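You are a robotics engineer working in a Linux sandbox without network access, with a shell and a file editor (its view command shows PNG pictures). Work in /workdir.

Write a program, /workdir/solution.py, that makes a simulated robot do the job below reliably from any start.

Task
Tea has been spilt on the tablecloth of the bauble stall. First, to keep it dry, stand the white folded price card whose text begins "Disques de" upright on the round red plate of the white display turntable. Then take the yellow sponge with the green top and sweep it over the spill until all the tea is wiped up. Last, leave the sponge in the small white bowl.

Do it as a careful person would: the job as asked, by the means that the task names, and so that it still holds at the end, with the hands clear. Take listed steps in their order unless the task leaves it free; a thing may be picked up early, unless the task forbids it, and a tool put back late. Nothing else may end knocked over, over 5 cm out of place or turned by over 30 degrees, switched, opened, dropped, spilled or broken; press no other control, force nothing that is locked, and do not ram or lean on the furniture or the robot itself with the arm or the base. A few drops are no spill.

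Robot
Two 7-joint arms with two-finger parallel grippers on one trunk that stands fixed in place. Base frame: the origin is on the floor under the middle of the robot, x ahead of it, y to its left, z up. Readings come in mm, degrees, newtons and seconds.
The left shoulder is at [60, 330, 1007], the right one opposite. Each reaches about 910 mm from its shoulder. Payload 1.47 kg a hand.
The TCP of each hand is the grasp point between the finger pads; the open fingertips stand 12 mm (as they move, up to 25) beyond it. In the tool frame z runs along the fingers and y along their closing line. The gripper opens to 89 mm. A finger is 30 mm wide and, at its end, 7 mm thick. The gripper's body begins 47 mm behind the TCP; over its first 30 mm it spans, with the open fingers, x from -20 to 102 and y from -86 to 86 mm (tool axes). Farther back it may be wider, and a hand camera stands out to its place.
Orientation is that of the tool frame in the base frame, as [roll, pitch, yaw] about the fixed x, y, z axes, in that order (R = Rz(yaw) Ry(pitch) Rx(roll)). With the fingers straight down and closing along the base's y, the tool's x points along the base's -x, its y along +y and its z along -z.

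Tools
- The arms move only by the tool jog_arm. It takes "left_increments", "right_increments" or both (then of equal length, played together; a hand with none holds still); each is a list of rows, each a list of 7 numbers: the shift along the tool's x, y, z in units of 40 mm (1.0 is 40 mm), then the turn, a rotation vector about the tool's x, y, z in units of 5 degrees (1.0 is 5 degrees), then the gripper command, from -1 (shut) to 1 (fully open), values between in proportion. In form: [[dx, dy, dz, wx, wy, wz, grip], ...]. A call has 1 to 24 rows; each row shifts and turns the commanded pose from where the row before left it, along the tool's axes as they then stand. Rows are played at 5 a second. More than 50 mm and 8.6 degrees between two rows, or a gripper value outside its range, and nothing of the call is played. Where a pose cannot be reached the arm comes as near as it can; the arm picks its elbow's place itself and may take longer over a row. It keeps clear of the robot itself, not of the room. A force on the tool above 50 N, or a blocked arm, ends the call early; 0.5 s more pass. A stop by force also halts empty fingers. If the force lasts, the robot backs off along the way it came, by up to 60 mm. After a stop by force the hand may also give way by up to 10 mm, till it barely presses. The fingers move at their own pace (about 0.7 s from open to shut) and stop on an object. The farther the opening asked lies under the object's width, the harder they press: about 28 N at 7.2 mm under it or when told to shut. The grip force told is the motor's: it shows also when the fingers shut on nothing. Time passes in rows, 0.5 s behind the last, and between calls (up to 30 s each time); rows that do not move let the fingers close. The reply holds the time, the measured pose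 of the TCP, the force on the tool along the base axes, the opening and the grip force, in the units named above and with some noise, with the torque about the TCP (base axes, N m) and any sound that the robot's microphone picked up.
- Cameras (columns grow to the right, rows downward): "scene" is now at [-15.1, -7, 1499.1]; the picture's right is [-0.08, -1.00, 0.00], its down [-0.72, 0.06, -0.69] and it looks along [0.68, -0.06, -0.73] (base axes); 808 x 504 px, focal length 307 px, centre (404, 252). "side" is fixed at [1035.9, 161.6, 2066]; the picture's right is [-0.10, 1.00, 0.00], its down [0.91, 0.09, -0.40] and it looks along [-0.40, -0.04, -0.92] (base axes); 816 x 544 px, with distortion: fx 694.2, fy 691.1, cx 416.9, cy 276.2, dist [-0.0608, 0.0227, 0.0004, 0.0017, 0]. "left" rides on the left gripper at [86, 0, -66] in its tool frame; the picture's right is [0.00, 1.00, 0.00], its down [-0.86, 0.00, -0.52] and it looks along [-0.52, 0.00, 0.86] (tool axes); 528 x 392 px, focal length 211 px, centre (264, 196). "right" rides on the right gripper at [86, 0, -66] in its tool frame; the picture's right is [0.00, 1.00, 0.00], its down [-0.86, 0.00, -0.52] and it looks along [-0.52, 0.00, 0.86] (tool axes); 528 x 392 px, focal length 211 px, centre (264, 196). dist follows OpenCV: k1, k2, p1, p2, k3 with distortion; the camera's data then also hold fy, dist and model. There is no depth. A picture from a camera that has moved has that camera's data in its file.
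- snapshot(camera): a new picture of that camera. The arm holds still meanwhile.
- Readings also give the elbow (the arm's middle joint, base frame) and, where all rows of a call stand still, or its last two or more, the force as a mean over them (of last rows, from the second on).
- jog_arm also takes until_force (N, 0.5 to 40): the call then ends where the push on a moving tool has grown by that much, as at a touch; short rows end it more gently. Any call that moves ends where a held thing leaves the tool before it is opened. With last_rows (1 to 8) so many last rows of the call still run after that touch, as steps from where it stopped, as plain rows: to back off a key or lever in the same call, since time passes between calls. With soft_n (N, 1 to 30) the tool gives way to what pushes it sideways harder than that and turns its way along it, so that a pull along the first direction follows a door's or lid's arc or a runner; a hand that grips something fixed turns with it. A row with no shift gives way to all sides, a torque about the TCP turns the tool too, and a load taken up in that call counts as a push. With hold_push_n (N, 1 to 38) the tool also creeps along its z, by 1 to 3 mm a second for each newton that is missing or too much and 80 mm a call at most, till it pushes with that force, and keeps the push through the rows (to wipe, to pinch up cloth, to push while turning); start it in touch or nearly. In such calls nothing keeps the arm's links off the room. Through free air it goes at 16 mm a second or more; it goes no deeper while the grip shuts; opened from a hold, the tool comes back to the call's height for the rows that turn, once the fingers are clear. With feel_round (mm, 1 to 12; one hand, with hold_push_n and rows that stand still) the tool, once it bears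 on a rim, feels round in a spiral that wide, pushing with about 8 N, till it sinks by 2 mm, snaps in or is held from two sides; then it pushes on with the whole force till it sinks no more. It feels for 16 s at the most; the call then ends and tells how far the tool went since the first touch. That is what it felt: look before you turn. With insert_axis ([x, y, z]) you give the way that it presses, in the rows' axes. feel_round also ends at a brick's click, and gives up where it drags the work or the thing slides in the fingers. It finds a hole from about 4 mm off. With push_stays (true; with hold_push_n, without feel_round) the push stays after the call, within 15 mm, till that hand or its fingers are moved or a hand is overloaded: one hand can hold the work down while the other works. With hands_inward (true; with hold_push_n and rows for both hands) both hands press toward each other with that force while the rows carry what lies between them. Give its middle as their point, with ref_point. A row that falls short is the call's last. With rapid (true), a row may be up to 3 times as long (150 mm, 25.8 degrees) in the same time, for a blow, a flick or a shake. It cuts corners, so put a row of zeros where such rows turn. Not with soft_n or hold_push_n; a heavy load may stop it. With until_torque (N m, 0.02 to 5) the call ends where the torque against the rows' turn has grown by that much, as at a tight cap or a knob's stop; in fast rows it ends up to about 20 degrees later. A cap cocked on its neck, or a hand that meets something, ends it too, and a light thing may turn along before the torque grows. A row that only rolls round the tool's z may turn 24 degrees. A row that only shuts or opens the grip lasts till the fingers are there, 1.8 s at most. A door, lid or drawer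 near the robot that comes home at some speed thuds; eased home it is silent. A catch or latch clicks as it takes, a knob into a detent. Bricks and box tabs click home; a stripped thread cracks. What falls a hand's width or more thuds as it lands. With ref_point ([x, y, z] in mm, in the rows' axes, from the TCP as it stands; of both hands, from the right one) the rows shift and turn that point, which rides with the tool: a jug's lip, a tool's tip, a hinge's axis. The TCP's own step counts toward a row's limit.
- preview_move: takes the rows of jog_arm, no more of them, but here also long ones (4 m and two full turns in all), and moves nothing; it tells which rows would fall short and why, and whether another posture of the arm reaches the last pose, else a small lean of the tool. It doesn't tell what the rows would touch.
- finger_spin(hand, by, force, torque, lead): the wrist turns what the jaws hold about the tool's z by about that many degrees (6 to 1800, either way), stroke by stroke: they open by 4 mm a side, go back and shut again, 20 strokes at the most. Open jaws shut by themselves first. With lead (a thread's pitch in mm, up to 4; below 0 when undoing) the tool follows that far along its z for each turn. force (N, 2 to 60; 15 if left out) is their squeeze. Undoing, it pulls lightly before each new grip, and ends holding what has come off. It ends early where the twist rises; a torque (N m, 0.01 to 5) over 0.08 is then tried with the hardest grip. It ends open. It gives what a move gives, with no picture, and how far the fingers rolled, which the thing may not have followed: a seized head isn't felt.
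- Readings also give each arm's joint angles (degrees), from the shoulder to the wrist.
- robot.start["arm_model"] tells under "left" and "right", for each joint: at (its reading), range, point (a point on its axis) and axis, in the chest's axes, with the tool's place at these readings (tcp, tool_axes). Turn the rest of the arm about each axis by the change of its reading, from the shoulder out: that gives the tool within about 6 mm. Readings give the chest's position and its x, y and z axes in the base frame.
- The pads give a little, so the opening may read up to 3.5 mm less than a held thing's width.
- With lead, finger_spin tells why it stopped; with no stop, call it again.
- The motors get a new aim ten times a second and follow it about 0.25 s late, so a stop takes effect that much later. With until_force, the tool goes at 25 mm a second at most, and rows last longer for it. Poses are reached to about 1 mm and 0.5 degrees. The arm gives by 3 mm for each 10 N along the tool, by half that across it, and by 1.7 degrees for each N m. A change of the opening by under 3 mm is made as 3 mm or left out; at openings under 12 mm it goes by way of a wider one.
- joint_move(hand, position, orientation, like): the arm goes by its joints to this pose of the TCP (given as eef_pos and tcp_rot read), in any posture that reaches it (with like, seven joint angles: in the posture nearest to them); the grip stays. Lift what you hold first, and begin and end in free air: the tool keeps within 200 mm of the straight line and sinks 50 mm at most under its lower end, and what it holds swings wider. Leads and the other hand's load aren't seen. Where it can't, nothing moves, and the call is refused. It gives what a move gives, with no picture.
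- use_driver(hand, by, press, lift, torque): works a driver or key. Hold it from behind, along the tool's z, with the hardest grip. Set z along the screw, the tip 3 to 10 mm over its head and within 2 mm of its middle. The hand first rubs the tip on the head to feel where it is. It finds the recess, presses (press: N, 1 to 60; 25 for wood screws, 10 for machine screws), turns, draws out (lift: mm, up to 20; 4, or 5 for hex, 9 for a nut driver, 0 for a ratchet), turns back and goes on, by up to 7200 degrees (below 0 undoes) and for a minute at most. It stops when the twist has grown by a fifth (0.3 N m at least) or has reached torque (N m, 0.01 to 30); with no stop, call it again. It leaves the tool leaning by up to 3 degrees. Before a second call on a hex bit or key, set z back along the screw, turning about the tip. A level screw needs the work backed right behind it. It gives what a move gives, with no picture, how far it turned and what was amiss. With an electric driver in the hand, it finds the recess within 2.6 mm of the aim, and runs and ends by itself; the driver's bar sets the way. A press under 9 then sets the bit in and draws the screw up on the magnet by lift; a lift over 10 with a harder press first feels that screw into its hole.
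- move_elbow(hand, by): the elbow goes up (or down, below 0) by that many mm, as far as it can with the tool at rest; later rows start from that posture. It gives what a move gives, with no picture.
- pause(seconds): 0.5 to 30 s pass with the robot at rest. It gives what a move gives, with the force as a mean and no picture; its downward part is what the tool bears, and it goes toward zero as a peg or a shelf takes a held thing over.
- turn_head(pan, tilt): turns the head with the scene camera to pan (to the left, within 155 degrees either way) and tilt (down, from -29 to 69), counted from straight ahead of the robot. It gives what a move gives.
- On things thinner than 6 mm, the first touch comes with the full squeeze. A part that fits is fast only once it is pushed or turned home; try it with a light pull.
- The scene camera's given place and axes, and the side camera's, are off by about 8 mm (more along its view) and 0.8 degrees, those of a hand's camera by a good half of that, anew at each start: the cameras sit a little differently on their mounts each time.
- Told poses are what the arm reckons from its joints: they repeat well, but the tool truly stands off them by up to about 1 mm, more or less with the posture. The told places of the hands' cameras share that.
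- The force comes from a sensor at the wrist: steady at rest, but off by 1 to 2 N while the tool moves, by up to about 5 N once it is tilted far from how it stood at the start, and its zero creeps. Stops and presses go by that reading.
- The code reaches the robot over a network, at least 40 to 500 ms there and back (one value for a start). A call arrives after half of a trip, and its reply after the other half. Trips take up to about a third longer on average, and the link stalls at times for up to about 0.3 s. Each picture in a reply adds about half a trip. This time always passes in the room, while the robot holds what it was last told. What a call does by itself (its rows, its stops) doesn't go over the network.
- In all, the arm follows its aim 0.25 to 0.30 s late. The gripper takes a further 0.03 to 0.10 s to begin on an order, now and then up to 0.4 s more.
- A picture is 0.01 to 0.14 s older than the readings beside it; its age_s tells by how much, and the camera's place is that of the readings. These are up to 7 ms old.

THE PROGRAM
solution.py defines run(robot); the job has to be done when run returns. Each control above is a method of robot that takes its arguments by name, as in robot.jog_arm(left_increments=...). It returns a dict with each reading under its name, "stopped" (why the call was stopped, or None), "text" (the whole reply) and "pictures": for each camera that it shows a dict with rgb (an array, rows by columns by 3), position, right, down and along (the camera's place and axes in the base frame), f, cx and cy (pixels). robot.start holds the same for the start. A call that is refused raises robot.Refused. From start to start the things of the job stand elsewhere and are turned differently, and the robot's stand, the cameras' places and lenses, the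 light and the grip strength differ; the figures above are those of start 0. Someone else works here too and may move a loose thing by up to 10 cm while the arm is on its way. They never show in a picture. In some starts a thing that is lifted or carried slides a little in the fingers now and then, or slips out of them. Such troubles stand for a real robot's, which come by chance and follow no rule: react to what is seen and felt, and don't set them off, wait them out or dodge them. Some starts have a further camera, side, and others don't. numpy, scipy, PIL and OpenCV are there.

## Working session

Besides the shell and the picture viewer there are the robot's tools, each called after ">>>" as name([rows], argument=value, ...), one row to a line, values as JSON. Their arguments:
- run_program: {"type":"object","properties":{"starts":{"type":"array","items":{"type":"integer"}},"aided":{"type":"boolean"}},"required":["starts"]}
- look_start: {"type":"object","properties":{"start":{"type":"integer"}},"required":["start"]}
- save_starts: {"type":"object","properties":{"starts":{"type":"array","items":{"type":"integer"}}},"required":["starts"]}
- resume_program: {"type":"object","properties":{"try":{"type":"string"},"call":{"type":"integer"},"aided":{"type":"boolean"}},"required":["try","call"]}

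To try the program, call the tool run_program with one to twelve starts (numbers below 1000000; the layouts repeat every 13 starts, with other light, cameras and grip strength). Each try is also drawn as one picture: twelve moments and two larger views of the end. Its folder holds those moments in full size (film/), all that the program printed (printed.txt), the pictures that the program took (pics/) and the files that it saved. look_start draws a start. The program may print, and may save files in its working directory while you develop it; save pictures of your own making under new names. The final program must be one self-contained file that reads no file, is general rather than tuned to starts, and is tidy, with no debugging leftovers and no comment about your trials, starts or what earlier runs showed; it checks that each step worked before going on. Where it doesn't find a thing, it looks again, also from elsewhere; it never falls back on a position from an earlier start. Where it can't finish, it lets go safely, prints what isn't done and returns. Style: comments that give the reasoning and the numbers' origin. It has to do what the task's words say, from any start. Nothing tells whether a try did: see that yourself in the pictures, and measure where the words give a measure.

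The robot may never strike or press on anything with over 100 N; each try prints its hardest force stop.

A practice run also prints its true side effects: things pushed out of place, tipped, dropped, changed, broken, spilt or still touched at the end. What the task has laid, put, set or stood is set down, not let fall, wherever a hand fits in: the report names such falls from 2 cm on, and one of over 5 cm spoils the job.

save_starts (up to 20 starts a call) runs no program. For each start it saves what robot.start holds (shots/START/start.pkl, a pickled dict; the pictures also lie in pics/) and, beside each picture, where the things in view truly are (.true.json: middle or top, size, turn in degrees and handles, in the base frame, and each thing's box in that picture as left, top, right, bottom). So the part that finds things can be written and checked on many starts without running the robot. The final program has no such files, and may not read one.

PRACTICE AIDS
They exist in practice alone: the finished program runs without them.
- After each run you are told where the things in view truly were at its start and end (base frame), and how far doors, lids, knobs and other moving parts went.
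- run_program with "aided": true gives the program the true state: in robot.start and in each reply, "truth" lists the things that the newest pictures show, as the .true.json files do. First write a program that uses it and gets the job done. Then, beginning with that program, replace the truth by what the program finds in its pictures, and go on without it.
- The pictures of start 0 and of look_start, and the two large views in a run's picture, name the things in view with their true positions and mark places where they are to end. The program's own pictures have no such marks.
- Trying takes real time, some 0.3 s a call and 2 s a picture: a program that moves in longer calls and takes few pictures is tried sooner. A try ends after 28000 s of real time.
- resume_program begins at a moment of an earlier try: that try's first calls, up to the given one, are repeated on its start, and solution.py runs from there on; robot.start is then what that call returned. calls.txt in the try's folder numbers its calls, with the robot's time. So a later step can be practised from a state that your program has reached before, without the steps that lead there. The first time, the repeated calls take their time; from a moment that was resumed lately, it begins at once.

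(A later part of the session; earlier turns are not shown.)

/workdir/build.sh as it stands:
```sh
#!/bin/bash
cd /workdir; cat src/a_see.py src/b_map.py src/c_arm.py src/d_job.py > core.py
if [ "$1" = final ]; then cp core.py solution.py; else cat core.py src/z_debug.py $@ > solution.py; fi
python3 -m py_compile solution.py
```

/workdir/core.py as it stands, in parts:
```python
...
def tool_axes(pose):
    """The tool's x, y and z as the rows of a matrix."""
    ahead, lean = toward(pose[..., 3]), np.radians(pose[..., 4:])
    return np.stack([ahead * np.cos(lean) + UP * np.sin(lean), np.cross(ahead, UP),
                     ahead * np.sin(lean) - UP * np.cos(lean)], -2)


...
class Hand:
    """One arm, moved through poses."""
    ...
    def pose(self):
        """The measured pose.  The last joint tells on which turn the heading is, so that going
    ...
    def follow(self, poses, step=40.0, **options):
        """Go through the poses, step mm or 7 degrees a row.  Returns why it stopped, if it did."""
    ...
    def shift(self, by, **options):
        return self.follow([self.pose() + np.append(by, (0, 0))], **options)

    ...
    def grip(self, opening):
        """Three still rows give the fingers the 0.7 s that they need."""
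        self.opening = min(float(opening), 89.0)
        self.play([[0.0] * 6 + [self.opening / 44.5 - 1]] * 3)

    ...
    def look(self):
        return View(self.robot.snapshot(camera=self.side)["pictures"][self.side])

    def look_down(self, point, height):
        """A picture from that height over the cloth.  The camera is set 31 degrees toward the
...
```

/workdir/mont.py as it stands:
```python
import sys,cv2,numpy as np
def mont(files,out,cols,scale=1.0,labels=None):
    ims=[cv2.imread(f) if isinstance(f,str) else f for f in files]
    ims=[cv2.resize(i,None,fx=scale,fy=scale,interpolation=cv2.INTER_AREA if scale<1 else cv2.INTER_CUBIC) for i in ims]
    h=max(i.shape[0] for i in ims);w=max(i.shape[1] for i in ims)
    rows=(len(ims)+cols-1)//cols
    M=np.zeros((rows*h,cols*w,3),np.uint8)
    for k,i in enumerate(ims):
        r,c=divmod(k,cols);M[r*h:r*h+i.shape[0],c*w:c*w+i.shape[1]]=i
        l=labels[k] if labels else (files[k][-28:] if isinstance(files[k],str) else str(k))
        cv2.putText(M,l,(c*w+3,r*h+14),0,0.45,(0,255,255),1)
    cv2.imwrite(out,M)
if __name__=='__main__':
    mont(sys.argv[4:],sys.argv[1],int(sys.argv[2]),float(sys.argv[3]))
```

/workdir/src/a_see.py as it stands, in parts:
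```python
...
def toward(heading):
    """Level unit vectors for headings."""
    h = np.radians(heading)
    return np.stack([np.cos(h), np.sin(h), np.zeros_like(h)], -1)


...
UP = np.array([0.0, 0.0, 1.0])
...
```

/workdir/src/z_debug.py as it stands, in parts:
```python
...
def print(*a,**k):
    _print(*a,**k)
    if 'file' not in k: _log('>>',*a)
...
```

```bash
cd /workdir && cat src/d_job.py src/z_debug.py; cat lg.sh show.py
```

```text
# ----------------------------------------------------------------------------------------- job

# How a thing is taken: the height of the fingertips over its foot, and the openings for coming
# down around it and for holding it.  The fingertips meet the card's leaves 35 mm under the fold,
# where they are 24 mm apart; 8 mm less presses with some 6 N, half of what would crease it.
# The sponge is held across its width, squashed by 14 mm, with the fingertips clear of the cloth.
Grasp = namedtuple("Grasp", "tips open shut")
GRASP = {"card": Grasp(39.0, 62.0, 16.0), "sponge": Grasp(8.0, 89.0, 46.0)}
LEANS = np.arange(0.0, 46.0, 5.0)
HEADINGS = np.arange(-180.0, 180.0, 10.0)
BOWL_TILT = 42.0


def holding(name, foot, heading, level, tilt=0.0):
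    """The hand's pose when the thing's lowest edge is at the height of that point.

    The thing is level at the hand's lean `level`, and is now tilted by `tilt` beyond that.  The
    fingers are 30 mm wide, so the corner of a leaning one reaches lower.
    """
    lean = np.radians(level)
    rise = GRASP[name].tips + FINGERTIP * np.cos(lean) + 15 * np.sin(abs(lean))
    half_length = (CARD if name == "card" else SPONGE)[0] / 2
    rise = rise * np.cos(np.radians(tilt)) + half_length * np.sin(np.radians(abs(tilt)))
    return pose_at(foot + np.multiply.outer(rise, UP), heading, level + tilt)


def raised(pose, by):
    return pose + np.array([0, 0, by, 0, 0])


class Job:
    def __init__(self, robot):
        self.robot = robot
        self.hands = {side: Hand(robot, side) for side in ("right", "left")}
        self.stall = None
        self.tea = None

    # Looking

    def use(self, side):
        """That hand, with the other one out of its way."""
        for other in self.hands.values():
            if other.side != side:
                other.park()
        return self.hands[side]

    def survey(self, attempt):
        """Pictures of the whole front of the stall; each attempt has other viewpoints."""
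        height, forward = ((340, 0), (400, 70), (300, -30))[attempt % 3]
        spots = (("left", 130), ("left", 430), ("right", -60), ("right", -340))
        return [self.use(side).look_down(np.array([590.0 + forward, y, TABLE]), height)
                for side, y in spots]

    def places_for(self, name, near=None, within=np.inf):
        places = self.stall.places(near, within)
        # The white sides of the bowl and of the turntable mustn't pass for the card.
        for other, found in self.stall.things.items():
            on_table = places[:, 2] == TABLE
            if other == "plate" and name != other:
                places = places[~on_table | (apart(places, found.place) > PLATE_RADIUS + 20)]
            if other == "bowl" and name == "card":
                places = places[apart(places, found.place) > BOWL_RADIUS + 10]
        if name in ("plate", "bowl"):
            places[:, 2] = TABLE
        return places

    def spot(self, name, views, near=None, within=np.inf):
        """Enter the thing in the map if the pictures show it."""
        found = fit(views, SHAPES[name], self.places_for(name, near, within))
        if found.score < SHAPES[name].least:
            return None
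        self.stall.note(name, found)
        return found

    def take_stock(self):
        for attempt in range(3):
            views = self.survey(attempt)
            if self.stall is None:
                self.stall = Stall(views)
            for name in ("plate", "sponge", "bowl", "card"):
                if name not in self.stall.things:
                    self.spot(name, views)
            if self.tea is None:
                tea = max((tea_in(view) for view in views), key=len)
                if len(tea):
                    self.tea = tea
                    self.stall.note_spill(tea)
            missing = [name for name in SHAPES if name not in self.stall.things]
            if not missing and self.tea is not None:
                return
        raise Impossible(f"not found: {', '.join(missing) or 'the spill'}")

    def find(self, name, near):
        """Look for a thing from two sides of where it should be, and then everywhere."""
        hand = self.use("left" if near[1] > 0 else "right")
        views = [hand.look_down(near + (0, y, 0), 270) for y in (-70, 70)]
        found = self.spot(name, views, near, 160)
        for attempt in range(2):
            found = found or self.spot(name, self.survey(attempt))
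        if not found:
            raise Impossible(f"the {name} isn't to be seen")
        return found

    # Planning

    def effort(self, name, side, pose):
        """The cost of a pose that holds the thing, or is about to, and of the way up from it."""
        dip = clash(self.stall, self.stall.heights(name), pose, GRASP[name].open)
        return np.maximum(strain(side, pose), strain(side, raised(pose, 50))) + dip / 10

    def easiest(self, name, side, poses):
        poses = poses.reshape(-1, 5)
        costs = self.effort(name, side, poses)
        return costs.min(), poses[costs.argmin()]

    def plan(self, name, cost_of_rest):
        """Choose the hand and the grip: (side, pose of the grasp, pose of a stop or None).

        The hand must lean the same way at the grasp as at the goal, and neither arm reaches
        the whole stall.  So it may be best, or the only way, to stand the thing on bare cloth
        first, turned to suit the hand that takes it on from there.
        """
        _, place, yaw = self.stall.things[name]
        ends = np.array([0.0, 180.0])
        rest = {side: np.array([cost_of_rest(side, lean) for lean in LEANS]) for side in self.hands}
        grasps = holding(name, place, wrap(yaw + ends)[:, None], LEANS)
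        taking = {side: self.effort(name, side, grasps) for side in self.hands}
        plans = []
        for side in self.hands:
            total = taking[side] + rest[side]
            plans.append((total.min(), side, grasps.reshape(-1, 5)[total.argmin()], None))

        room = self.stall.room(name)[::2, ::2]
        spots, room = self.stall.points[::2, ::2][room > 30], room[room > 30]
        spots, room = np.vstack([spots, place]), np.append(room, 40)
        crowding = (np.maximum(65 - room, 0) / 20) ** 2 + apart(spots, place) / 300
        keep = np.argsort(crowding)[:250]
        spots, crowding = spots[keep], crowding[keep]
        stops = holding(name, spots[:, None, None], HEADINGS[:, None], LEANS)
        setting = {side: self.effort(name, side, stops) for side in self.hands}
        onward = np.min([(setting[side] + rest[side]).min(2) for side in self.hands], 0)
        onward = np.minimum(onward, np.roll(onward, len(HEADINGS) // 2, 1))
        for side in self.hands:
            # The 2 stands for the chances of a mishap that one more grasp brings.
            total = 2 + taking[side].min(0) + setting[side] + (onward.T + crowding).T[..., None]
            best = np.unravel_index(total.argmin(), total.shape)
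            grasp = grasps[taking[side][:, best[2]].argmin(), best[2]]
            plans.append((total.min(), side, grasp, stops[best]))
        cost, *plan = min(plans, key=lambda p: p[0])
        if not np.isfinite(cost):
            raise Impossible(f"no hand can bring the {name} where it has to go")
        return plan

    # Handling

    def take(self, name, cost_of_rest):
        """Take the thing in a grip that suits the rest of the step; returns the hand."""
        for _ in range(10):
            side, grasp, stop = self.plan(name, cost_of_rest)
            hand, before = self.use(side), self.stall.things[name]
            hand.opening = GRASP[name].open
            hand.travel(raised(grasp, 55))
            # Someone may have moved it meanwhile, by up to 10 cm.
            found = self.spot(name, [hand.look()], before.place, 130)
            if not found:
                self.find(name, before.place)
                continue
            turned = wrap(found.yaw - grasp[3], 180)
            if apart(found.place, grasp) > 12 or abs(turned) > 10:
                continue
            grasp = holding(name, found.place, grasp[3] + turned, grasp[4])
            hand.go([raised(grasp, 45)])
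            hand.go([grasp], step=6, until_force=4)
            if name == "card":
                hand.grip(30)   # the last stretch is then slow enough not to strike it
            hand.grip(GRASP[name].shut)
            if not hand.holds():
                hand.grip(GRASP[name].shut)
            if not hand.holds():
                raise Mishap(f"the fingers closed beside the {name}")
            hand.level = grasp[4]
            if stop is None:
                return hand
            self.carry(hand, name, stop)
            self.set_down(hand, name, stop)
        raise Mishap(f"the {name} could not be taken")

    def carry(self, hand, name, goal):
        """Bring what the hand holds to a goal's place and attitude, just clear of what is there."""
        start = hand.pose()

        def poses_along(feet):
            gone = apart(feet, start) / (apart(feet, start) + apart(feet, goal) + 1e-6)
            heading = start[3] + gone * (wrap(goal[3]) - start[3])
            lean = start[4] + gone * (goal[4] - start[4])
            return holding(name, feet, heading, hand.level, lean - hand.level)

        toll = np.minimum(strain(hand.side, poses_along(self.stall.points + 50 * UP)), 200)
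        poses = poses_along(self.stall.way(name, start[:3], goal[:3], toll))
        poses[-1, 3:] = goal[3:]
        for _ in range(3):   # the hand, too, has to clear things
            poses[:, 2] += clash(self.stall, self.stall.heights(name), poses, hand.opening)
        hand.go(poses[:1], step=15)
        hand.go(poses, step=25)
        if not hand.holds():
            raise Mishap(f"the {name} slipped out of the fingers")

    def peek(self, hand, point, ahead):
        """A picture of a spot by the hand that holds the sponge.  The sponge hides the lower half
        of it, so the hand stops short of the spot and leans until its camera looks down."""
        feet = point - ahead * toward(HEADINGS)
        feet[:, 2] = self.stall.clearance("sponge", feet)
        poses = holding("sponge", feet, HEADINGS, hand.level, max(38 - hand.level, 0))
        costs = (self.effort("sponge", hand.side, poses)
                 + self.stall.at(self.stall.harm("sponge"), feet) / 5)
        if not np.isfinite(costs.min()):
            raise Mishap("the hand can't look there with the sponge in it")
        self.carry(hand, "sponge", poses[costs.argmin()])
        return hand.look()

    def touch_down(self, hand, pose, force):
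        """Lower the hand until what it holds bears on something, at about that pose's height."""
        if hand.pose()[2] > pose[2] + 18:
            hand.go([raised(pose, 15)], step=15)
        stopped = hand.follow([raised(pose, -8)], step=2, until_force=force)
        if not stopped or not hand.holds():
            raise Mishap("nothing bore on the hand where it was lowered")

    def set_down(self, hand, name, pose):
        self.touch_down(hand, pose, 2)
        hand.grip(GRASP[name].open)
        hand.shift(55 * UP, step=20)
        place = pose[:3] - holding(name, np.zeros(3), 0.0, pose[4])[:3]
        self.stall.note(name, Found(1.0, place, pose[3]))

    def let_go(self):
        """Set down whatever is still held, where it is, and lift the hands clear."""
        for hand in self.hands.values():
            hand.readings = self.robot.pause(seconds=0.5)
            low = hand.pose()[2] < CLEAR - 20
            if hand.holds():
                hand.shift((TABLE + 25 - hand.pose()[2]) * UP, step=2, until_force=2)
            if low:
                hand.grip(max(hand.read("opening") + 25, 62))
                hand.shift((CLEAR - hand.pose()[2]) * UP, step=20)

    def persist(self, name, step):
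        """Repeat a step until it tells that it worked."""
        for _ in range(12):
            try:
                if step():
                    return
            except Mishap as mishap:
                print(f"Looking again: {mishap}"[:110])
                lowest = min((hand.pose() for hand in self.hands.values()), key=lambda p: p[2])
                self.let_go()
                self.find(name, lowest[:3])
        raise Impossible(f"too many mishaps with the {name}")

    # The steps

    def over_plate(self, side, lean):
        top = self.stall.things["plate"].place + PLATE_HEIGHT * UP
        return self.easiest("card", side, holding("card", top, HEADINGS, lean))

    def card_is_on_plate(self):
        """Upright, as the fitted shape is, and with its whole foot on the plate."""
        card, plate = (self.stall.things[name].place for name in ("card", "plate"))
        return card[2] > TABLE and apart(card, plate) < PLATE_RADIUS - np.hypot(*CARD[:2]) / 2 - 7

    def stand_card(self):
        if not self.card_is_on_plate():
            hand = self.take("card", lambda side, lean: self.over_plate(side, lean)[0])
            goal = self.over_plate(hand.side, hand.level)[1]
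            self.carry(hand, "card", goal)
            self.set_down(hand, "card", goal)
            self.find("plate", goal[:3])
            self.find("card", goal[:3])
        return self.card_is_on_plate()

    def strokes(self, side, lean):
        """The best set of strokes over the tea: (cost, a pair of poses for each stroke).

        The sponge goes sideways, so that the fingers push it rather than drag it.  Each stroke
        runs on past the tea as far as the bowl, the wares and the table's edge allow.
        """
        heights = self.stall.heights("sponge")
        taken = np.where(self.stall.wares, heights > 40, heights > 0)
        half = np.array([SPONGE[0] / 2, SPONGE[1] / 2, 0])
        outline = half * [(u, v, 0) for u in (-1, -0.5, 0, 0.5, 1) for v in (-1, 0, 1)]
        best = np.inf, []
        for heading in HEADINGS[::2]:
            turn = turn_z(heading)
            tea = self.tea @ turn
            low, high = tea.min(0), tea.max(0)
            # The sponge's ends overhang the tea by 12 mm, and the lanes overlap by half.
            spare = max((high - low)[0] / 2 + 12 - half[0], 0)
            lanes = (low + high)[0] / 2 + np.linspace(-spare, spare, int(np.ceil(spare / 22)) + 1)
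            along = np.arange(low[1] - 15, high[1] + 20, 5)
            cost, strokes, left = 0.0, [], np.ones(len(tea), bool)
            for lane in lanes:
                feet = np.array([(lane, y, TABLE) for y in along]) @ turn.T
                poses = holding("sponge", feet, heading, lean)
                strains = strain(side, poses)
                free = (np.isfinite(strains) & (self.stall.at(self.stall.inland, feet) > 20)
                        & (clash(self.stall, heights, poses, 48) < 8)
                        & (self.stall.at(taken, feet[:, None] + outline @ turn.T).max(1) < 0.5))
                runs = ndimage.label(free)[0]
                if free.sum() < 3:
                    continue
                run = np.flatnonzero(runs == np.bincount(runs[free]).argmax())
                strokes.append(poses[run[[0, -1]]])
                cost = max(cost, strains[run].max() + 1 - len(run) / len(along))
                left &= ((abs(tea[:, 0] - lane) > half[0] - 5)
                         | (tea[:, 1] < along[run[0]] - half[1] + 8)
                         | (tea[:, 1] > along[run[-1]] + half[1] - 8))
            if strokes and left.mean() < 0.5:
                best = min(best, (cost + 20 * left.mean(), strokes), key=lambda b: b[0])
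        return best

    def in_bowl(self, side, level):
        """The best pose for the sponge in the bowl: (cost, pose).

        The sponge is longer than the bowl is wide, so it goes in with one end down.  It then
        lies on the rim with that end against the far wall, its lowest edge 14 mm over the cloth
        and the TCP 5 mm from the bowl's middle toward the raised end.
        """
        bowl = self.stall.things["bowl"].place + 14 * UP
        poses = np.array([holding("sponge", bowl + np.sign(tilt) * 5 * toward(HEADINGS), HEADINGS,
                                  level, tilt) for tilt in (BOWL_TILT, -BOWL_TILT)]).reshape(-1, 5)
        # Farther back the camera would come down on things; farther on, the wrist would.
        poses = poses[(poses[:, 4] > -18) & (poses[:, 4] < 58)]
        if not len(poses):
            return np.inf, None
        costs = np.maximum(strain(side, poses), self.effort("sponge", side, raised(poses, 25)))
        return costs.min(), poses[costs.argmin()]

    def sponge_in_hand(self, cost_of_rest):
        for hand in self.hands.values():
            if hand.holds():
                return hand
        return self.take("sponge", cost_of_rest)

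    def wipe(self):
        hand = self.sponge_in_hand(
            lambda side, lean: self.strokes(side, lean)[0] + min(self.in_bowl(side, lean)[0], 4))
        strokes = self.strokes(hand.side, hand.level)[1]
        if not strokes:
            raise Impossible("the rest of the tea is out of the sponge's reach")
        self.carry(hand, "sponge", strokes[0][0])
        self.touch_down(hand, strokes[0][0], 3)
        sunk = hand.pose()[2] - 1.5 - strokes[0][0][2]
        for stroke in strokes:
            hand.go(raised(stroke[[0, 1, 0]], sunk), step=12)
        view = self.peek(hand, self.stall.points[self.stall.spill].mean(0), 150)
        near = self.stall.distance(self.stall.spill) < 25
        self.tea = tea_in(view, lambda points: self.stall.at(near, points) > 0.5)
        print("tea left", len(self.tea))
        return len(self.tea) < 5

    def leave_sponge(self):
        hand = self.sponge_in_hand(lambda side, lean: self.in_bowl(side, lean)[0])
        bowl = self.stall.things["bowl"].place
        if not self.spot("bowl", [self.peek(hand, bowl, 115)], bowl, 130):
            raise Mishap("the bowl isn't where it was")
        goal = self.in_bowl(hand.side, hand.level)[1]
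        # In on a slant, so that the low end passes well inside the rim.
        slant = np.append(UP + 0.45 * np.sign(goal[4] - hand.level) * toward(goal[3]), (0, 0))
        self.carry(hand, "sponge", goal + 50 * slant)
        hand.go([goal + 25 * slant], step=10)
        hand.follow([goal - 6 * slant], step=2, until_force=1.5)
        hand.grip(65)
        hand.shift(-60 * tool_axes(goal)[2], step=15)
        hand.look_down(goal[:3], 260)
        return True


def run(robot):
    job = Job(robot)
    steps = [("stand the card on the turntable", "card", job.stand_card),
             ("wipe up the tea", "sponge", job.wipe),
             ("leave the sponge in the bowl", "sponge", job.leave_sponge)]
    try:
        job.take_stock()
        while steps:
            job.persist(*steps[0][1:])
            steps.pop(0)
        print("Done.")
    except (Impossible, Mishap, robot.Refused) as trouble:
        print(f"Stopped: {trouble}. Not done: {'; '.join(step[0] for step in steps)}.")
        job.let_go()


# ======================= development only =======================
import pickle as _pk, traceback as _tb, time as _time
_LOG=open('moves.txt','w'); _PICS=[]; _TR={}
_N={'card':'christmas disc price card','sponge':'sponge','bowl':'weighing bowl','plate':'turntable'}
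def _log(*a): print(*a,file=_LOG,flush=True)
def _short():
    o=[]
    for k,n in _N.items():
        if n in _TR:
            t=_TR[n]; o.append(f"{k[0]}{[int(v) for v in t.get('centre',t.get('top'))]}"+(f"y{t.get('yaw')}t{t.get('tilt')}" if k=='card' else ''))
    return ' '.join(o).replace(', ',',')
class _Spy:
    def __init__(s,r): s._r=r; s.start=r.start; s.Refused=r.Refused; s.n=0
    def __getattr__(s,name):
        def call(**kw):
            r=getattr(s._r,name)(**kw); s.n+=1
            for t in r.get('truth') or []: _TR[t['name']]=t
            if name=='snapshot':
                _PICS.append(dict(n=s.n,hand=kw['camera'],pic=r['pictures'][kw['camera']],truth=dict(_TR),fits=[])); _log(s.n,'snap',kw['camera'],'pic',len(_PICS)-1,_short())
            elif name=='jog_arm':
                h='left' if 'left_increments' in kw else 'right'
                o={k:v for k,v in kw.items() if 'incr' not in k}
                _log(s.n,f"t{r['t']}",h[0],len(kw[h+'_increments']),o or '',*[str(r[h+'_'+k]).replace(' ','') for k in('eef_pos','tcp_rot','force','opening','grasp_force')],'q',str([int(v) for v in r[h+'_joint angles']]).replace(' ',''),(r['stopped'] or '')[:70],_short() if r[h+'_grasp_force']>1 or r['stopped'] else '')
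            else: _log(s.n,name,kw)
            return r
        return call
_fit=fit
def fit(views,shape,places):
    t0=_time.process_time(); f=_fit(views,shape,places); k=[k for k,v in SHAPES.items() if v is shape]; k=k[0] if k else 'other'; e=''
    if _N.get(k) in _TR and f.place is not None:
        t=_TR[_N[k]]; e=f"err {np.round(f.place[:2]-t.get('centre',t.get('top'))[:2],1)}"+(f" {wrap(f.yaw-t['yaw'],180):.1f}" if k=='card' else '')
    _log('   fit',k,len(views),f"{f.score:.2f}",f.place,f"{f.yaw:.1f}",e,f"{_time.process_time()-t0:.1f}s")
    if _PICS: _PICS[-1]['fits'].append((k,len(views),tuple(f)))
    return f
_plan=Job.plan
def _p(s,name,c):
    r=_plan(s,name,c); _log('   plan',name,r[0],np.round(r[1]),None if r[2] is None else np.round(r[2])); return r
Job.plan=_p
_run=run
_print=print
def print(*a,**k):
    _print(*a,**k)
    if 'file' not in k: _log('>>',*a)
def run(robot):
    try: _run(_Spy(robot))
    except Exception: _print(_tb.format_exc()[-900:])
    _pk.dump(_PICS,open('log.pkl','wb'))
#!/bin/bash
# lg.sh run from [to]
sed -n "/$2/,${3:-\$}p" runs/$1/moves.txt | sed -E 's/stopped in row ([0-9]+) \((left|right) hand\): the force[^c]*c[^c]*(mu|muc|much)? /TOUCH\1 /; s/stopped in row ([0-9]+) \((left|right) hand\): the held thing[^;]*;?/LEFT\1/; s/ p\[.*//; s/\.[0-9]([],])/\1/g; s/\{.until_force.: /{/' | cut -c1-200
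"""show.py cols scale run:idx,idx ... -> view/m1.png with fits drawn"""
import sys,pickle,cv2,numpy as np,core as S
from mont import mont
ims=[];lab=[]
for a in sys.argv[3:]:
    r,idx=a.split(':');L=pickle.load(open(f'runs/{r}/log.pkl','rb'))
    for i in (range(len(L)) if idx=='all' else map(int,idx.split(','))):
        e=L[i];p=e['pic'];im=p['rgb'][...,::-1].copy()
        for k,n,f in e['fits']:
            if f[1] is None or k not in S.SHAPES: continue
            P=S.SHAPES[k].edges[:,0]@S.turn_z(f[2]).T+f[1];d=(P-p['position'])@np.array([p['right'],p['down'],p['along']]).T
            for u in (np.array([p['cx'],p['cy']])+p['f']*d[:,:2]/d[:,2:]):
                x,y=np.rint(u).astype(int)
                if 0<=x<528 and 0<=y<392: im[y,x]=(255,0,255)
        ims.append(im);lab.append(f"{r} {i} "+' '.join(f"{k}{f[0]:.2f}" for k,n,f in e['fits']))
mont(ims,'view/m1.png',int(sys.argv[1]),float(sys.argv[2]),lab)
```

```bash
cd /workdir && ls runs runs/009 runs/009/* | head -60; for d in runs/009/*/; do echo $d; done
```

```text
runs:
002_start1
003_start1
003_start3
003_start5
004_start0
004_start2
004_start4
004_start6
004_start7
004_start9
005_start1
005_start10
005_start11
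005_start12
005_start3
005_start5
005_start8
006_start1
006_start10
006_start11
006_start12
006_start23
006_start3
007_start0
007_start4
008_start0
008_start4
009_start0
009_start4
009_start5
runs/009/*/ls: cannot access 'runs/009': No such file or directory
ls: cannot access 'runs/009/*': No such file or directory
```

```bash
cd /workdir && export OMP_NUM_THREADS=1 OPENBLAS_NUM_THREADS=1; ./lg.sh 009_start4 'fit bowl 1' ; ./lg.sh 009_start5 'fit bowl 1'; ls runs/009_start4 runs/009_start4/film runs/009_start4/pics; cat shots/0/pics/000_scene.true.json | python3 -c "
import json,sys
d=json.load(sys.stdin)
for t in (d if isinstance(d,list) else d.get('things',d)):
    if any(k in t['name'] for k in ('bowl','sponge','tea','spill')): print(t)"
```

```text
   fit bowl 1 0.95 [611.5 200.5 750. ] 0.0 err [-2.5  0] 0.0s
55 t127.5 r 1  [561,95,828] [180,-38,59] [0,-0,-0] 47.6 6.1 q [15,35,28,113,27,0,-52]  c[610,535,833]y21.0t0 s[566,105,811] b[614,200,774]
56 t131.2 r 13  [632,219,867] [179,-42,40] [0,0,-0] 47.6 6.2 q [54,50,-12,79,17,9,-6]  c[610,535,833]y21.0t0 s[641,227,851] b[614,200,774]
57 t132.7 r 3  [624,210,842] [-180,-41,39] [0,0,-0] 47.6 6.5 q [53,50,-10,82,18,5,-7]  c[610,535,833]y21.0t0 s[633,218,825] b[614,200,774]
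58 t137.4 r 17 {1.5} [613,201,812] [179,-42,40] [0,0,0] 47.9 6.1 q [52,51,-8,86,18,0,-8] TOUCH17 c[610,535,833]y21.0t0 s[623,209,797] b[614,200,774]
59 t139.1 r 3  [613,201,812] [179,-42,40] [0,-0,0] 64.8 0.3 q [52,51,-8,86,18,0,-8]  
60 t141.1 r 5  [583,175,856] [179,-42,40] [0,0,-0] 64.8 0.0 q [54,40,-9,99,18,-1,-9]  
61 t142.5 r 2  [582,175,915] [-179,-42,39] [0,0,-0] 64.8 0.0 q [57,33,-13,99,17,5,-7]  
62 t143.8 r 2  [549,140,908] [179,-31,44] [0,-0,0] 64.8 0.0 q [56,26,-13,104,14,18,-10]  
63 snap right pic 12 c[610,535,833]y21.0t0 s[563,154,872] b[611,199,774]
>> Done.
   fit bowl 1 0.67 [576.5 109.5 750. ] 0.0 err [-3.5  3] 0.0s
57 t138.5 r 1  [558,-8,817] [-179,-38,80] [0,0,-0] 48.1 5.6 q [-128,-30,150,113,79,43,-114]  c[563,312,833]y51.0t0 s[561,4,799] b[580,106,774]
58 t142.1 r 12  [597,127,867] [179,-41,40] [-0,0,-0] 48.1 5.4 q [-104,-42,143,98,79,13,-57]  c[563,312,833]y51.0t0 s[609,136,850] b[580,106,774]
59 t143.7 r 3  [589,119,842] [179,-42,40] [0,0,-0] 48.1 5.6 q [-106,-43,147,98,87,10,-66]  c[563,312,833]y51.0t0 s[601,128,826] b[580,106,774]
60 t148.4 r 18 {1.5} [579,111,814] [179,-41,40] [-0,0,0] 48.1 5.9 q [-104,-45,145,99,99,11,-76] TOUCH18 c[563,312,833]y51.0t0 s[592,120,798] b[580,106,774]
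61 t150.2 r 3  [580,112,814] [179,-41,40] [0,0,-0] 65.2 0.0 q [-104,-45,145,99,99,11,-76]  
62 t152.3 r 5  [549,86,858] [179,-42,40] [0,0,-0] 65.2 0.0 q [-99,-34,142,110,96,9,-76]  
63 t153.8 r 2  [549,85,914] [-179,-42,39] [-0,0,-0] 65.2 0.0 q [-94,-27,136,113,76,10,-58]  
64 t155.3 r 2  [510,53,909] [-180,-30,40] [-0,0,-0] 65.2 0.0 q [-80,-24,120,121,52,21,-38]  
65 snap right pic 12 c[563,312,833]y51.0t0 s[562,106,810] b[567,102,774]
>> Done.
runs/009_start4:
calls.txt
film
film.png
log.pkl
moves.txt
pics
printed.txt
solution.py

runs/009_start4/film:
00_0s.png
01_14s.png
02_27s.png
03_43s.png
04_60s.png
05_71s.png
06_83s.png
07_95s.png
08_107s.png
09_119s.png
10_133s.png
11_144s.png

runs/009_start4/pics:
000_left.json
000_left.png
000_right.json
000_right.png
000_scene.json
000_scene.png
000_side.json
000_side.png
007_left.json
007_left.png
009_left.json
009_left.png
014_right.json
014_right.png
017_right.json
017_right.png
023_left.json
023_left.png
039_left.json
039_left.png
041_left.json
041_left.png
043_left.json
043_left.png
046_left.json
046_left.png
051_right.json
051_right.png
068_right.json
068_right.png
072_right.json
072_right.png
084_right.json
084_right.png
{'name': 'sponge', 'centre': [730.0, 152.0, 766.0], 'corners': [[784.0, 148.0, 779.0], [754.0, 200.0, 753.0], [676.0, 155.0, 753.0], [706.0, 104.0, 753.0]], 'top_z': 782.0, 'box': [325, 225, 354, 254]}
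{'name': 'weighing bowl', 'centre': [565.0, 11.0, 774.0], 'size': [100.0, 98.0, 49.0], 'yaw': -149.0, 'tilt': 0, 'foot_top_z': [750.0, 799.0], 'box': [365, 255, 399, 286]}
```

```bash
cd /workdir && export OMP_NUM_THREADS=1 OPENBLAS_NUM_THREADS=1; python3 show.py 2 1 009_start4:11,12 009_start5:11,12; ./lg.sh 009_start0 'fit sponge' | cut -c1-170
```

```text
   fit sponge 4 0.93 [724.5 161.5 750. ] 30.0 err [-5.5  9] 0.4s
   fit bowl 4 0.89 [566.5  17.5 750. ] 0.0 err [1.5 6] 0.4s
   fit card 4 0.68 [ 607. -238.  750.] 17.0 err [7. 5.] -4.0 5.8s
   plan card right [ 607. -238.  813.   17.    0.] [ 550. -230.  813.  -30.    0.]
14 t39.7 r 7  [607,-238,866] [179,0,16] [-0,0,-0] 62.0 0.1 q [17,22,-8,104,3,53,-9]  
15 snap right pic 4 c[600,-243,787]y-159.0t0 s[730,152,766] b[565,11,774]
   fit card 1 0.77 [ 604.5 -243.   750. ] 20.0 err [4.5 0. ] -1.0 0.1s
16 t41.7 r 1  [604,-242,858] [-179,-0,19] [0,0,-0] 62.0 0.1 q [16,22,-7,106,4,51,-13]  
17 t44.5 r 8 {4} [604,-243,812] [-179,0,19] [0,0,0] 62.0 0.1 q [15,26,-7,108,4,45,-14]  
18 t46.5 r 3  [604,-243,812] [-179,-0,19] [0,0,0] 30.0 0.0 q [15,26,-7,108,4,45,-14]  
19 t48.7 r 3  [604,-243,812] [-179,0,19] [0,0,-0] 18.1 6.0 q [15,26,-7,108,4,45,-14]  c[601,-245,788]y-160.0t0 s[730,152,766] b[565,11,774]
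20 t50.1 r 2  [604,-243,827] [-179,0,19] [0,0,0] 18.1 5.4 q [15,25,-7,107,4,47,-13]  c[601,-245,803]y-160.0t0 s[730,152,766] b[565,11,774]
21 t52.7 r 8  [550,-230,828] [-180,-0,-29] [0,0,-0] 18.1 5.8 q [25,17,-14,120,6,43,37]  c[546,-228,804]y150.0t0 s[730,152,766] b[565,11,774]
22 t55.6 r 12 {2} [549,-229,811] [179,-0,-29] [0,0,0] 18.1 5.6 q [25,19,-14,121,6,40,36] TOUCH10 c[546,-228,787]y150.0t0 s[730,152,766] b[565,11,774]
23 t57.6 r 3  [549,-229,811] [179,-0,-29] [0,0,0] 62.0 0.2 q [25,19,-14,121,6,40,36]  
24 t59.1 r 3  [549,-230,866] [179,0,-29] [-0,0,-0] 62.0 0.1 q [26,13,-15,118,4,48,38]  
   plan card left [ 550. -230.  817.  -30.   25.] None
25 t60.9 r 2  [549,-230,914] [179,0,-29] [0,0,-0] 62.0 0.0 q [26,9,-15,115,2,56,39]  
26 t63.6 r 9  [409,-530,1028] [-179,0,-19] [0,0,-0] 62.0 0.0 q [10,-18,-35,121,-10,73,0]  
27 move_elbow {'hand': 'right', 'by': 150}
28 t71.3 l 21  [551,-229,872] [180,-24,-29] [-0,0,0] 62.0 0.1 q [32,48,26,73,-41,42,43]  
29 snap left pic 5 c[567,-168,787]y151.0t0 s[730,152,766] b[565,11,774]
   fit card 1 0.46 [ 647.5 -169.5  750. ] 50.0 err [80.5 -1] 79.0 0.2s
30 t74.3 l 2  [550,-229,915] [180,-24,-29] [-0,0,0] 62.0 0.0 q [32,45,28,71,-38,47,40]  
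31 t79.2 l 20  [410,531,1027] [179,0,20] [0,0,0] 62.0 0.0 q [-22,-14,-7,121,-1,72,-8]  
32 move_elbow {'hand': 'left', 'by': 150}
33 t83.6 r 7  [455,-306,918] [179,-30,3] [0,0,-0] 62.0 0.0 q [-1,-26,6,164,9,11,-7]  
34 snap right pic 6 c[567,-168,787]y151.0t0 s[730,152,766] b[565,11,774]
35 t85.9 r 3  [462,-190,919] [-179,-30,18] [0,0,-0] 62.0 0.0 q [10,-19,10,158,12,10,-8]  
36 snap right pic 7 c[567,-168,787]y151.0t0 s[730,152,766] b[565,11,774]
   fit card 2 0.70 [ 574.  -164.5  750. ] 149.2 err [7.  3] -1.8 0.5s
   plan card left [ 574. -164.  816.  -31.   20.] None
37 t90.5 r 10  [409,-531,1029] [-179,-0,-19] [0,0,-0] 62.0 0.1 q [-18,-14,-10,121,-2,72,-8]  
38 move_elbow {'hand': 'right', 'by': 150}
39 t96.8 l 20  [572,-165,869] [-179,-20,-30] [-0,0,-0] 62.0 0.0 q [26,43,26,81,-33,42,33]  
40 snap left pic 8 c[567,-168,787]y151.0t0 s[730,152,766] b[565,11,774]
   fit card 1 0.74 [ 567.5 -164.5  750. ] 151.5 err [0.5 3] 0.5 0.2s
41 t98.8 l 1  [568,-164,861] [-180,-19,-28] [-0,0,0] 62.0 0.0 q [27,43,25,81,-33,42,36]  
42 t101.7 l 8 {4} [567,-164,816] [179,-20,-28] [-0,0,0] 62.0 0.0 q [28,46,22,83,-35,36,39]  
43 t103.6 l 3  [567,-164,815] [179,-20,-28] [-0,0,0] 30.0 0.0 q [28,46,22,83,-35,36,39]  
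44 t105.9 l 3  [567,-164,815] [179,-20,-28] [-0,0,0] 18.1 5.7 q [28,46,22,83,-35,36,39]  c[568,-165,788]y151.0t0 s[730,152,766] b[565,11,774]
45 t107.3 l 2  [567,-164,832] [-179,-20,-28] [-0,0,0] 18.1 5.2 q [28,45,22,83,-35,38,38]  c[568,-165,804]y151.0t1 s[730,152,766] b[565,11,774]
46 t113.2 l 24  [616,334,876] [179,-20,2] [-0,0,0] 18.1 5.3 q [-22,13,21,125,-12,23,10]  c[618,334,848]y-179.0t0 s[730,152,766] b[565,11,774]
47 t115.2 l 5  [617,455,876] [179,-20,10] [0,-0,0] 18.1 5.4 q [-30,15,17,122,-7,23,2]  c[618,456,848]y-171.0t0 s[730,152,766] b[565,11,774]
48 t118.2 l 12 {2} [617,456,861] [180,-20,10] [-0,-0,0] 18.1 5.8 q [-29,16,16,122,-8,21,3] TOUCH10 c[619,457,833]y-171.0t0 s[730,152,766] b[565,11,774]
49 t120.2 l 3  [617,456,861] [180,-20,10] [-0,-0,0] 61.6 0.0 q [-29,17,16,122,-8,21,3]  
50 t121.7 l 3  [617,456,915] [179,-20,10] [0,-0,0] 61.6 0.1 q [-30,11,18,120,-4,29,0]  
51 t123.5 l 4  [523,377,919] [-179,-30,5] [-0,0,0] 61.6 0.1 q [-23,-11,20,150,14,9,-11]  
52 snap left pic 9 c[619,457,833]y-171.0t0 s[730,152,766] b[565,11,774]
53 t125.8 l 3  [529,495,919] [179,-31,19] [-0,-0,0] 61.6 0.0 q [-34,-5,16,145,6,8,-5]  
54 snap left pic 10 c[619,457,833]y-171.0t0 s[730,152,766] b[565,11,774]
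   fit plate 2 1.00 [619.5 462.  750. ] 0.0 err [-1.5  4. ] 0.0s
55 t128.1 l 3  [523,376,918] [-179,-31,6] [-0,0,0] 61.6 0.0 q [-23,-11,20,151,12,9,-8]  
56 snap left pic 11 c[619,457,833]y-171.0t0 s[730,152,766] b[565,11,774]
57 t130.3 l 3  [529,495,918] [179,-30,19] [-0,-0,0] 61.6 0.0 q [-32,-5,13,144,7,9,-6]  
58 snap left pic 12 c[619,457,833]y-171.0t0 s[730,152,766] b[565,11,774]
   fit card 2 0.89 [615.5 460.5 796. ] 10.8 err [-3.5  3] 1.8 0.5s
   plan sponge left [724. 162. 786.  30.  25.] None
59 t135.8 l 12  [726,162,840] [-179,-25,30] [-0,-0,0] 88.8 0.2 q [-1,43,27,85,-52,47,80]  
60 snap left pic 13 c[619,457,833]y-171.0t0 s[730,152,766] b[565,11,774]
   fit sponge 1 1.02 [728. 155. 750.] 30.0 err [-2.  3.] 0.1s
61 t137.8 l 1  [727,156,830] [180,-25,30] [-0,-0,0] 88.8 0.0 q [0,44,26,84,-52,47,81]  
62 t140.6 l 8 {4} [727,154,785] [180,-25,30] [-0,-0,0] 88.8 0.0 q [1,48,23,84,-55,43,84]  
63 t142.6 l 3  [727,153,788] [179,-25,30] [-1,-0,3] 48.0 6.1 q [1,48,23,84,-55,44,84]  c[619,457,833]y-171.0t0 s[730,155,766] b[565,11,774]
64 t144.0 l 2  [727,154,808] [-179,-24,29] [-0,-0,0] 47.6 5.0 q [0,46,24,84,-53,46,82]  c[619,457,833]y-171.0t0 s[730,156,783] b[565,11,774]
65 t148.3 l 16  [522,-123,804] [-180,-25,-59] [-0,0,0] 47.6 5.6 q [-3,50,51,103,-60,27,20]  c[619,457,833]y-171.0t0 s[524,-126,779] b[565,11,774]
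66 t149.4 l 1  [523,-123,800] [-179,-24,-60] [-0,0,0] 47.6 5.1 q [-2,50,51,103,-60,28,19]  c[619,457,833]y-171.0t0 s[525,-126,775] b[565,11,774]
67 t152.2 l 12 {3} [523,-124,790] [179,-25,-60] [-0,0,2] 47.6 5.2 q [-2,52,50,102,-61,26,19] TOUCH9 c[619,457,833]y-171.0t0 s[524,-127,767] b[565,11,774]
68 t157.1 l 20  [522,-122,788] [-179,-25,-60] [1,0,3] 47.6 5.6 q [-1,50,48,103,-61,25,21]  c[619,457,833]y-171.0t0 s[525,-125,766] b[565,11,774]
69 t162.1 l 20  [536,-144,788] [179,-25,-59] [1,1,3] 47.6 5.7 q [1,54,48,96,-60,28,18]  c[619,457,833]y-171.0t0 s[539,-147,766] b[565,11,774]
70 t166.8 l 19  [547,-167,788] [-179,-24,-60] [0,0,3] 47.6 6.4 q [5,57,48,90,-58,31,16]  c[619,457,833]y-171.0t0 s[549,-169,766] b[565,11,774]
71 t168.1 l 1  [546,-166,798] [-179,-24,-60] [-0,0,0] 47.6 4.6 q [5,56,49,90,-57,32,15]  c[619,457,833]y-171.0t0 s[548,-169,773] b[565,11,774]
72 t171.0 l 10  [638,22,859] [179,-38,-109] [-0,0,0] 47.2 4.1 q [-25,77,79,75,-38,67,-72]  c[619,457,833]y-171.0t0 s[636,14,835] b[565,11,774]
73 snap left pic 14 c[619,457,833]y-171.0t0 s[636,15,835] b[565,11,774]
>> tea left 0
74 t172.9 l 1  [638,22,859] [179,-38,-109] [-0,0,0] 47.2 4.9 q [-25,77,79,74,-38,67,-72]  c[619,457,833]y-171.0t0 s[636,14,835] b[565,11,774]
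75 t175.5 l 8  [565,133,812] [-179,-38,-90] [-0,0,-0] 47.2 4.9 q [-57,71,75,116,-46,41,-54]  c[619,457,833]y-171.0t0 s[566,124,789] b[565,11,774]
76 snap left pic 15 c[619,457,833]y-171.0t0 s[566,124,788] b[565,11,774]
   fit bowl 1 0.88 [569.   17.5 750. ] 0.0 err [4.  6] 0.0s
77 t177.8 l 3  [566,132,847] [179,-38,-89] [-0,0,0] 47.2 5.6 q [-59,69,79,116,-43,44,-54]  c[619,457,833]y-171.0t0 s[566,124,824] b[565,11,774]
78 t181.1 l 8  [569,45,869] [-179,16,-90] [-0,0,0] 47.2 5.0 q [-3,49,58,81,-52,86,-30]  c[619,457,833]y-171.0t0 s[569,61,848] b[565,11,774]
79 t182.7 l 3  [567,33,846] [180,17,-90] [-0,-0,-0] 47.2 4.6 q [-1,53,58,80,-54,86,-28]  c[619,457,833]y-171.0t0 s[568,48,825] b[565,11,774]
80 t187.1 l 18 {1.5} [570,22,820] [-179,17,-90] [-0,0,0] 47.6 4.9 q [0,56,55,78,-55,84,-27] TOUCH17 c[619,457,833]y-171.0t0 s[570,37,800] b[566,14,777]
81 t189.7 l 3  [570,22,820] [-179,17,-90] [-0,0,0] 64.4 0.6 q [0,56,55,78,-55,84,-27]  
82 t191.6 l 5  [569,3,878] [-179,17,-90] [-0,0,-0] 64.4 0.5 q [4,53,56,71,-52,91,-29]  
83 t192.8 l 1  [570,4,913] [180,17,-90] [-0,0,-0] 64.4 0.9 q [6,51,56,67,-50,95,-32]  
84 t196.1 l 12  [490,69,910] [-179,-30,-31] [-0,0,0] 64.4 0.4 q [-71,12,98,141,-43,13,33]  
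85 snap left pic 16 c[619,457,833]y-171.0t0 s[496,66,892] b[566,15,774]
>> Done.
```

View /workdir/view/m1.png

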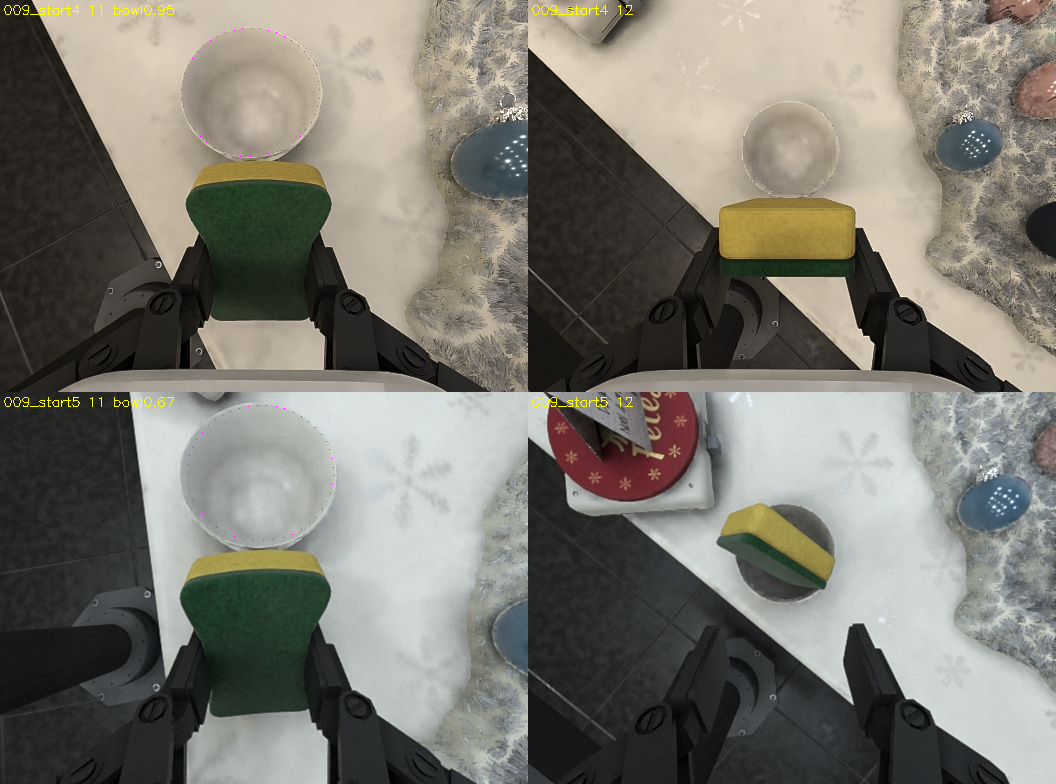

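```bash
cd /workdir && python3 - <<'E'
import json
d=json.load(open('shots/0/pics/000_scene.true.json'))
print(type(d), d.keys() if isinstance(d,dict) else len(d))
for t in (d if isinstance(d,list) else d.get('things')):
    print({k:v for k,v in t.items() if k not in('box','corners')})
E
sed -n 55,70p runs/009_start4/calls.txt | cut -c1-150; cat runs/009_start5/printed.txt
```

```text
<class 'dict'> dict_keys(['time_s', 'things'])
{'name': 'christmas disc price card', 'centre': [600.0, -243.0, 787.0], 'size': [74.0, 51.0, 74.0], 'yaw': -159.0, 'tilt': 0, 'foot_top_z': [750.0, 824.0]}
{'name': 'turntable', 'top': [621.0, 458.0, 796.0], 'size': [110.0, 110.0], 'yaw': -103.0}
{'name': 'sponge', 'centre': [730.0, 152.0, 766.0], 'top_z': 782.0}
{'name': 'weighing bowl', 'centre': [565.0, 11.0, 774.0], 'size': [100.0, 98.0, 49.0], 'yaw': -149.0, 'tilt': 0, 'foot_top_z': [750.0, 799.0]}
{'name': 'turntable switch', 'centre': [543.0, 483.0, 767.0], 'moves': 'slides', 'axis': [-0.23, -0.97, 0.0], 'now': 0.0, 'shut_open': [0.0, 14.0]}
{'name': 'turntable plate', 'centre': [621.0, 458.0, 792.0], 'moves': 'turns', 'axis': [0.0, 0.0, 1.0], 'pivot': [621.0, 458.0, 750.0], 'now': 0.0, 'shut_open': [0.0, 360.0]}
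{'name': 'display turntable', 'centre': [621.0, 458.0, 768.0], 'size': [150.0, 150.0, 36.0], 'yaw': -103.0, 'tilt': 0, 'foot_top_z': [750.0, 786.0]}
55 127.5 s jog_arm
56 131.2 s jog_arm
57 132.7 s jog_arm
58 137.4 s jog_arm
59 139.1 s jog_arm
60 141.1 s jog_arm
61 142.5 s jog_arm
62 143.8 s jog_arm
63 144.2 s snapshot
tea left 0
Done.
```

View /workdir/start0/pics/000_scene.png

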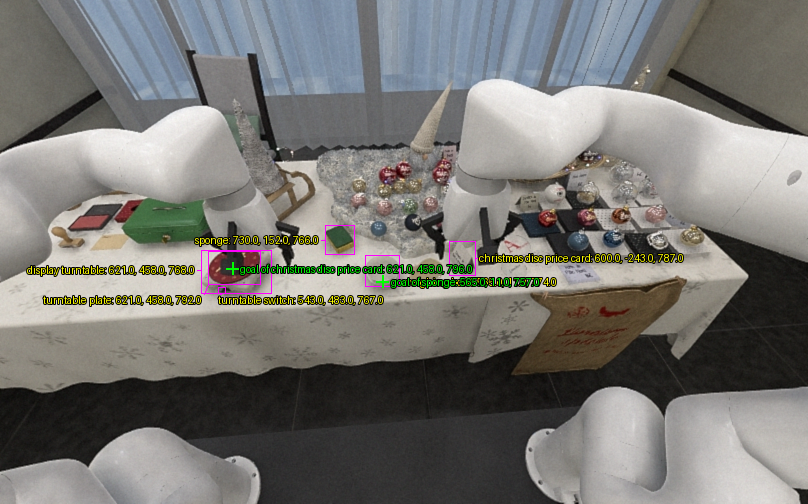

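```bash
cd /workdir && cat > x1.py <<'E'

def _exp(robot):
    h=Hand(robot,'right'); h.opening=46
    p=h.pose()
    slant = np.append(UP + 0.45 * toward(p[3]), (0, 0))
    h.follow([p-27*slant],step=3,until_force=1.5)
    h.follow([h.pose()-np.array([0,0,14,0,0])],step=2,until_force=5)
    h.look()
    h.grip(72); h.look()
    h.opening=78; h.shift(8*UP,step=4); h.look()
    h.grip(89); h.look()
    h.shift(-50*tool_axes(p)[2],step=15); h.look()
    for y in (-60,60): h.look_down(np.array([614,200+y,750.]),250)
    print(_TR['sponge'],_TR['weighing bowl'])
_run=_exp
E
./build.sh x1.py
```

```text
(no output)
```

>>> resume_program(try="009_start4", call=57, aided=true)

```text
start 4: the program ran to its end; ended at 157 s after 17 calls; force stops 0; side effects: bead bowl was pushed out of place; bead bowl is still touched; picture: runs/010_start4/film.png
truly, at the start (base frame, mm): christmas disc price card middle [522.0, -217.0, 787.0], turned 3.0 degrees; turntable top [612.0, 540.0, 796.0], turned 4.0 degrees; sponge middle [585.0, 44.0, 766.0]; weighing bowl middle [614.0, 200.0, 774.0], turned 169.0 degrees; bauble middle [741.0, -47.0, 814.0], turned -27.0 degrees; bauble cap middle [757.0, -15.0, 823.0], turned -27.0 degrees; acrylic disc middle [644.0, -287.0, 751.0], turned -52.0 degrees; acrylic disc middle [567.0, -353.0, 751.0], turned -60.0 degrees; bauble middle [753.0, -223.0, 790.0], turned -33.0 degrees; bauble middle [770.0, -153.0, 787.0], turned -32.0 degrees; bauble cap middle [773.0, -193.0, 797.0], turned -33.0 degrees; bauble cap middle [788.0, -123.0, 794.0], turned -32.0 degrees; wooden peg middle [463.0, -413.0, 746.0], turned -90.0 degrees; bauble middle [749.0, 70.0, 786.0], turned -25.0 degrees; turntable switch middle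 [611.0, 458.0, 767.0], slid to 0.0 (shut 0.0, open 14.0); bauble cap middle [776.0, -273.0, 795.0], turned -36.0 degrees
truly, at the end (base frame, mm): christmas disc price card middle [610.0, 535.0, 833.0], turned 21.0 degrees; turntable top [612.0, 540.0, 796.0], turned 5.0 degrees; sponge middle [553.0, 197.0, 888.0]; weighing bowl middle [540.0, 182.0, 865.0], turned 175.0 degrees; bauble cap middle [764.0, 101.0, 795.0], turned -25.0 degrees; bauble middle [749.0, 70.0, 786.0], turned -25.0 degrees; turntable switch middle [611.0, 458.0, 767.0], slid to 0.0 (shut 0.0, open 14.0); bauble cap middle [757.0, -15.0, 823.0], turned -27.0 degrees; turntable plate middle [612.0, 540.0, 792.0], turned to 0.5 degrees (shut 0.0, open 360.0); bauble middle [741.0, -47.0, 814.0], turned -27.0 degrees; display turntable middle [612.0, 540.0, 768.0], turned 4.0 degrees; bauble middle [857.0, 43.0, 788.0], turned -51.0 degrees; bauble middle [903.0, 139.0, 789.0], turned -37.0 degrees; bauble cap middle [911.0, 124.0, 821.0], turned -37.0 degrees; bauble cap middle [885.0, 34.0, 809.0], turned -51.0 degrees; bauble cap middle [860.0, -15.0, 810.0], turned -32.0 degrees
truly, parts that move: turntable switch slides from 0 (shut) to 14 (open) mm: 0 at the start, 0 to 0 on the way, 0 at the end; turntable plate turns from 0 (shut) to 360 (open) degrees: 0 at the start, 0 to 0.5 on the way, 0.5 at the end; cash box key turns from 0 (shut) to 90 (open) degrees: 0 at the start, 0 to 0 on the way, 0 at the end; cash box lid turns from 0 (shut) to 105 (open) degrees: -0 at the start, -0 to -0 on the way, -0 at the end
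{'name': 'sponge', 'centre': [553.0, 197.0, 888.0], 'corners': [[604.0, 209.0, 906.0], [560.0, 249.0, 906.0], [502.0, 185.0, 870.0], [547.0, 145.0, 869.0]], 'top_z': 929.0} {'name': 'weighing bowl', 'centre': [540.0, 182.0, 865.0], 'size': [100.0, 98.0, 49.0], 'yaw': 175.0, 'tilt': 11, 'foot_top_z': [828.0, 902.0]}
```

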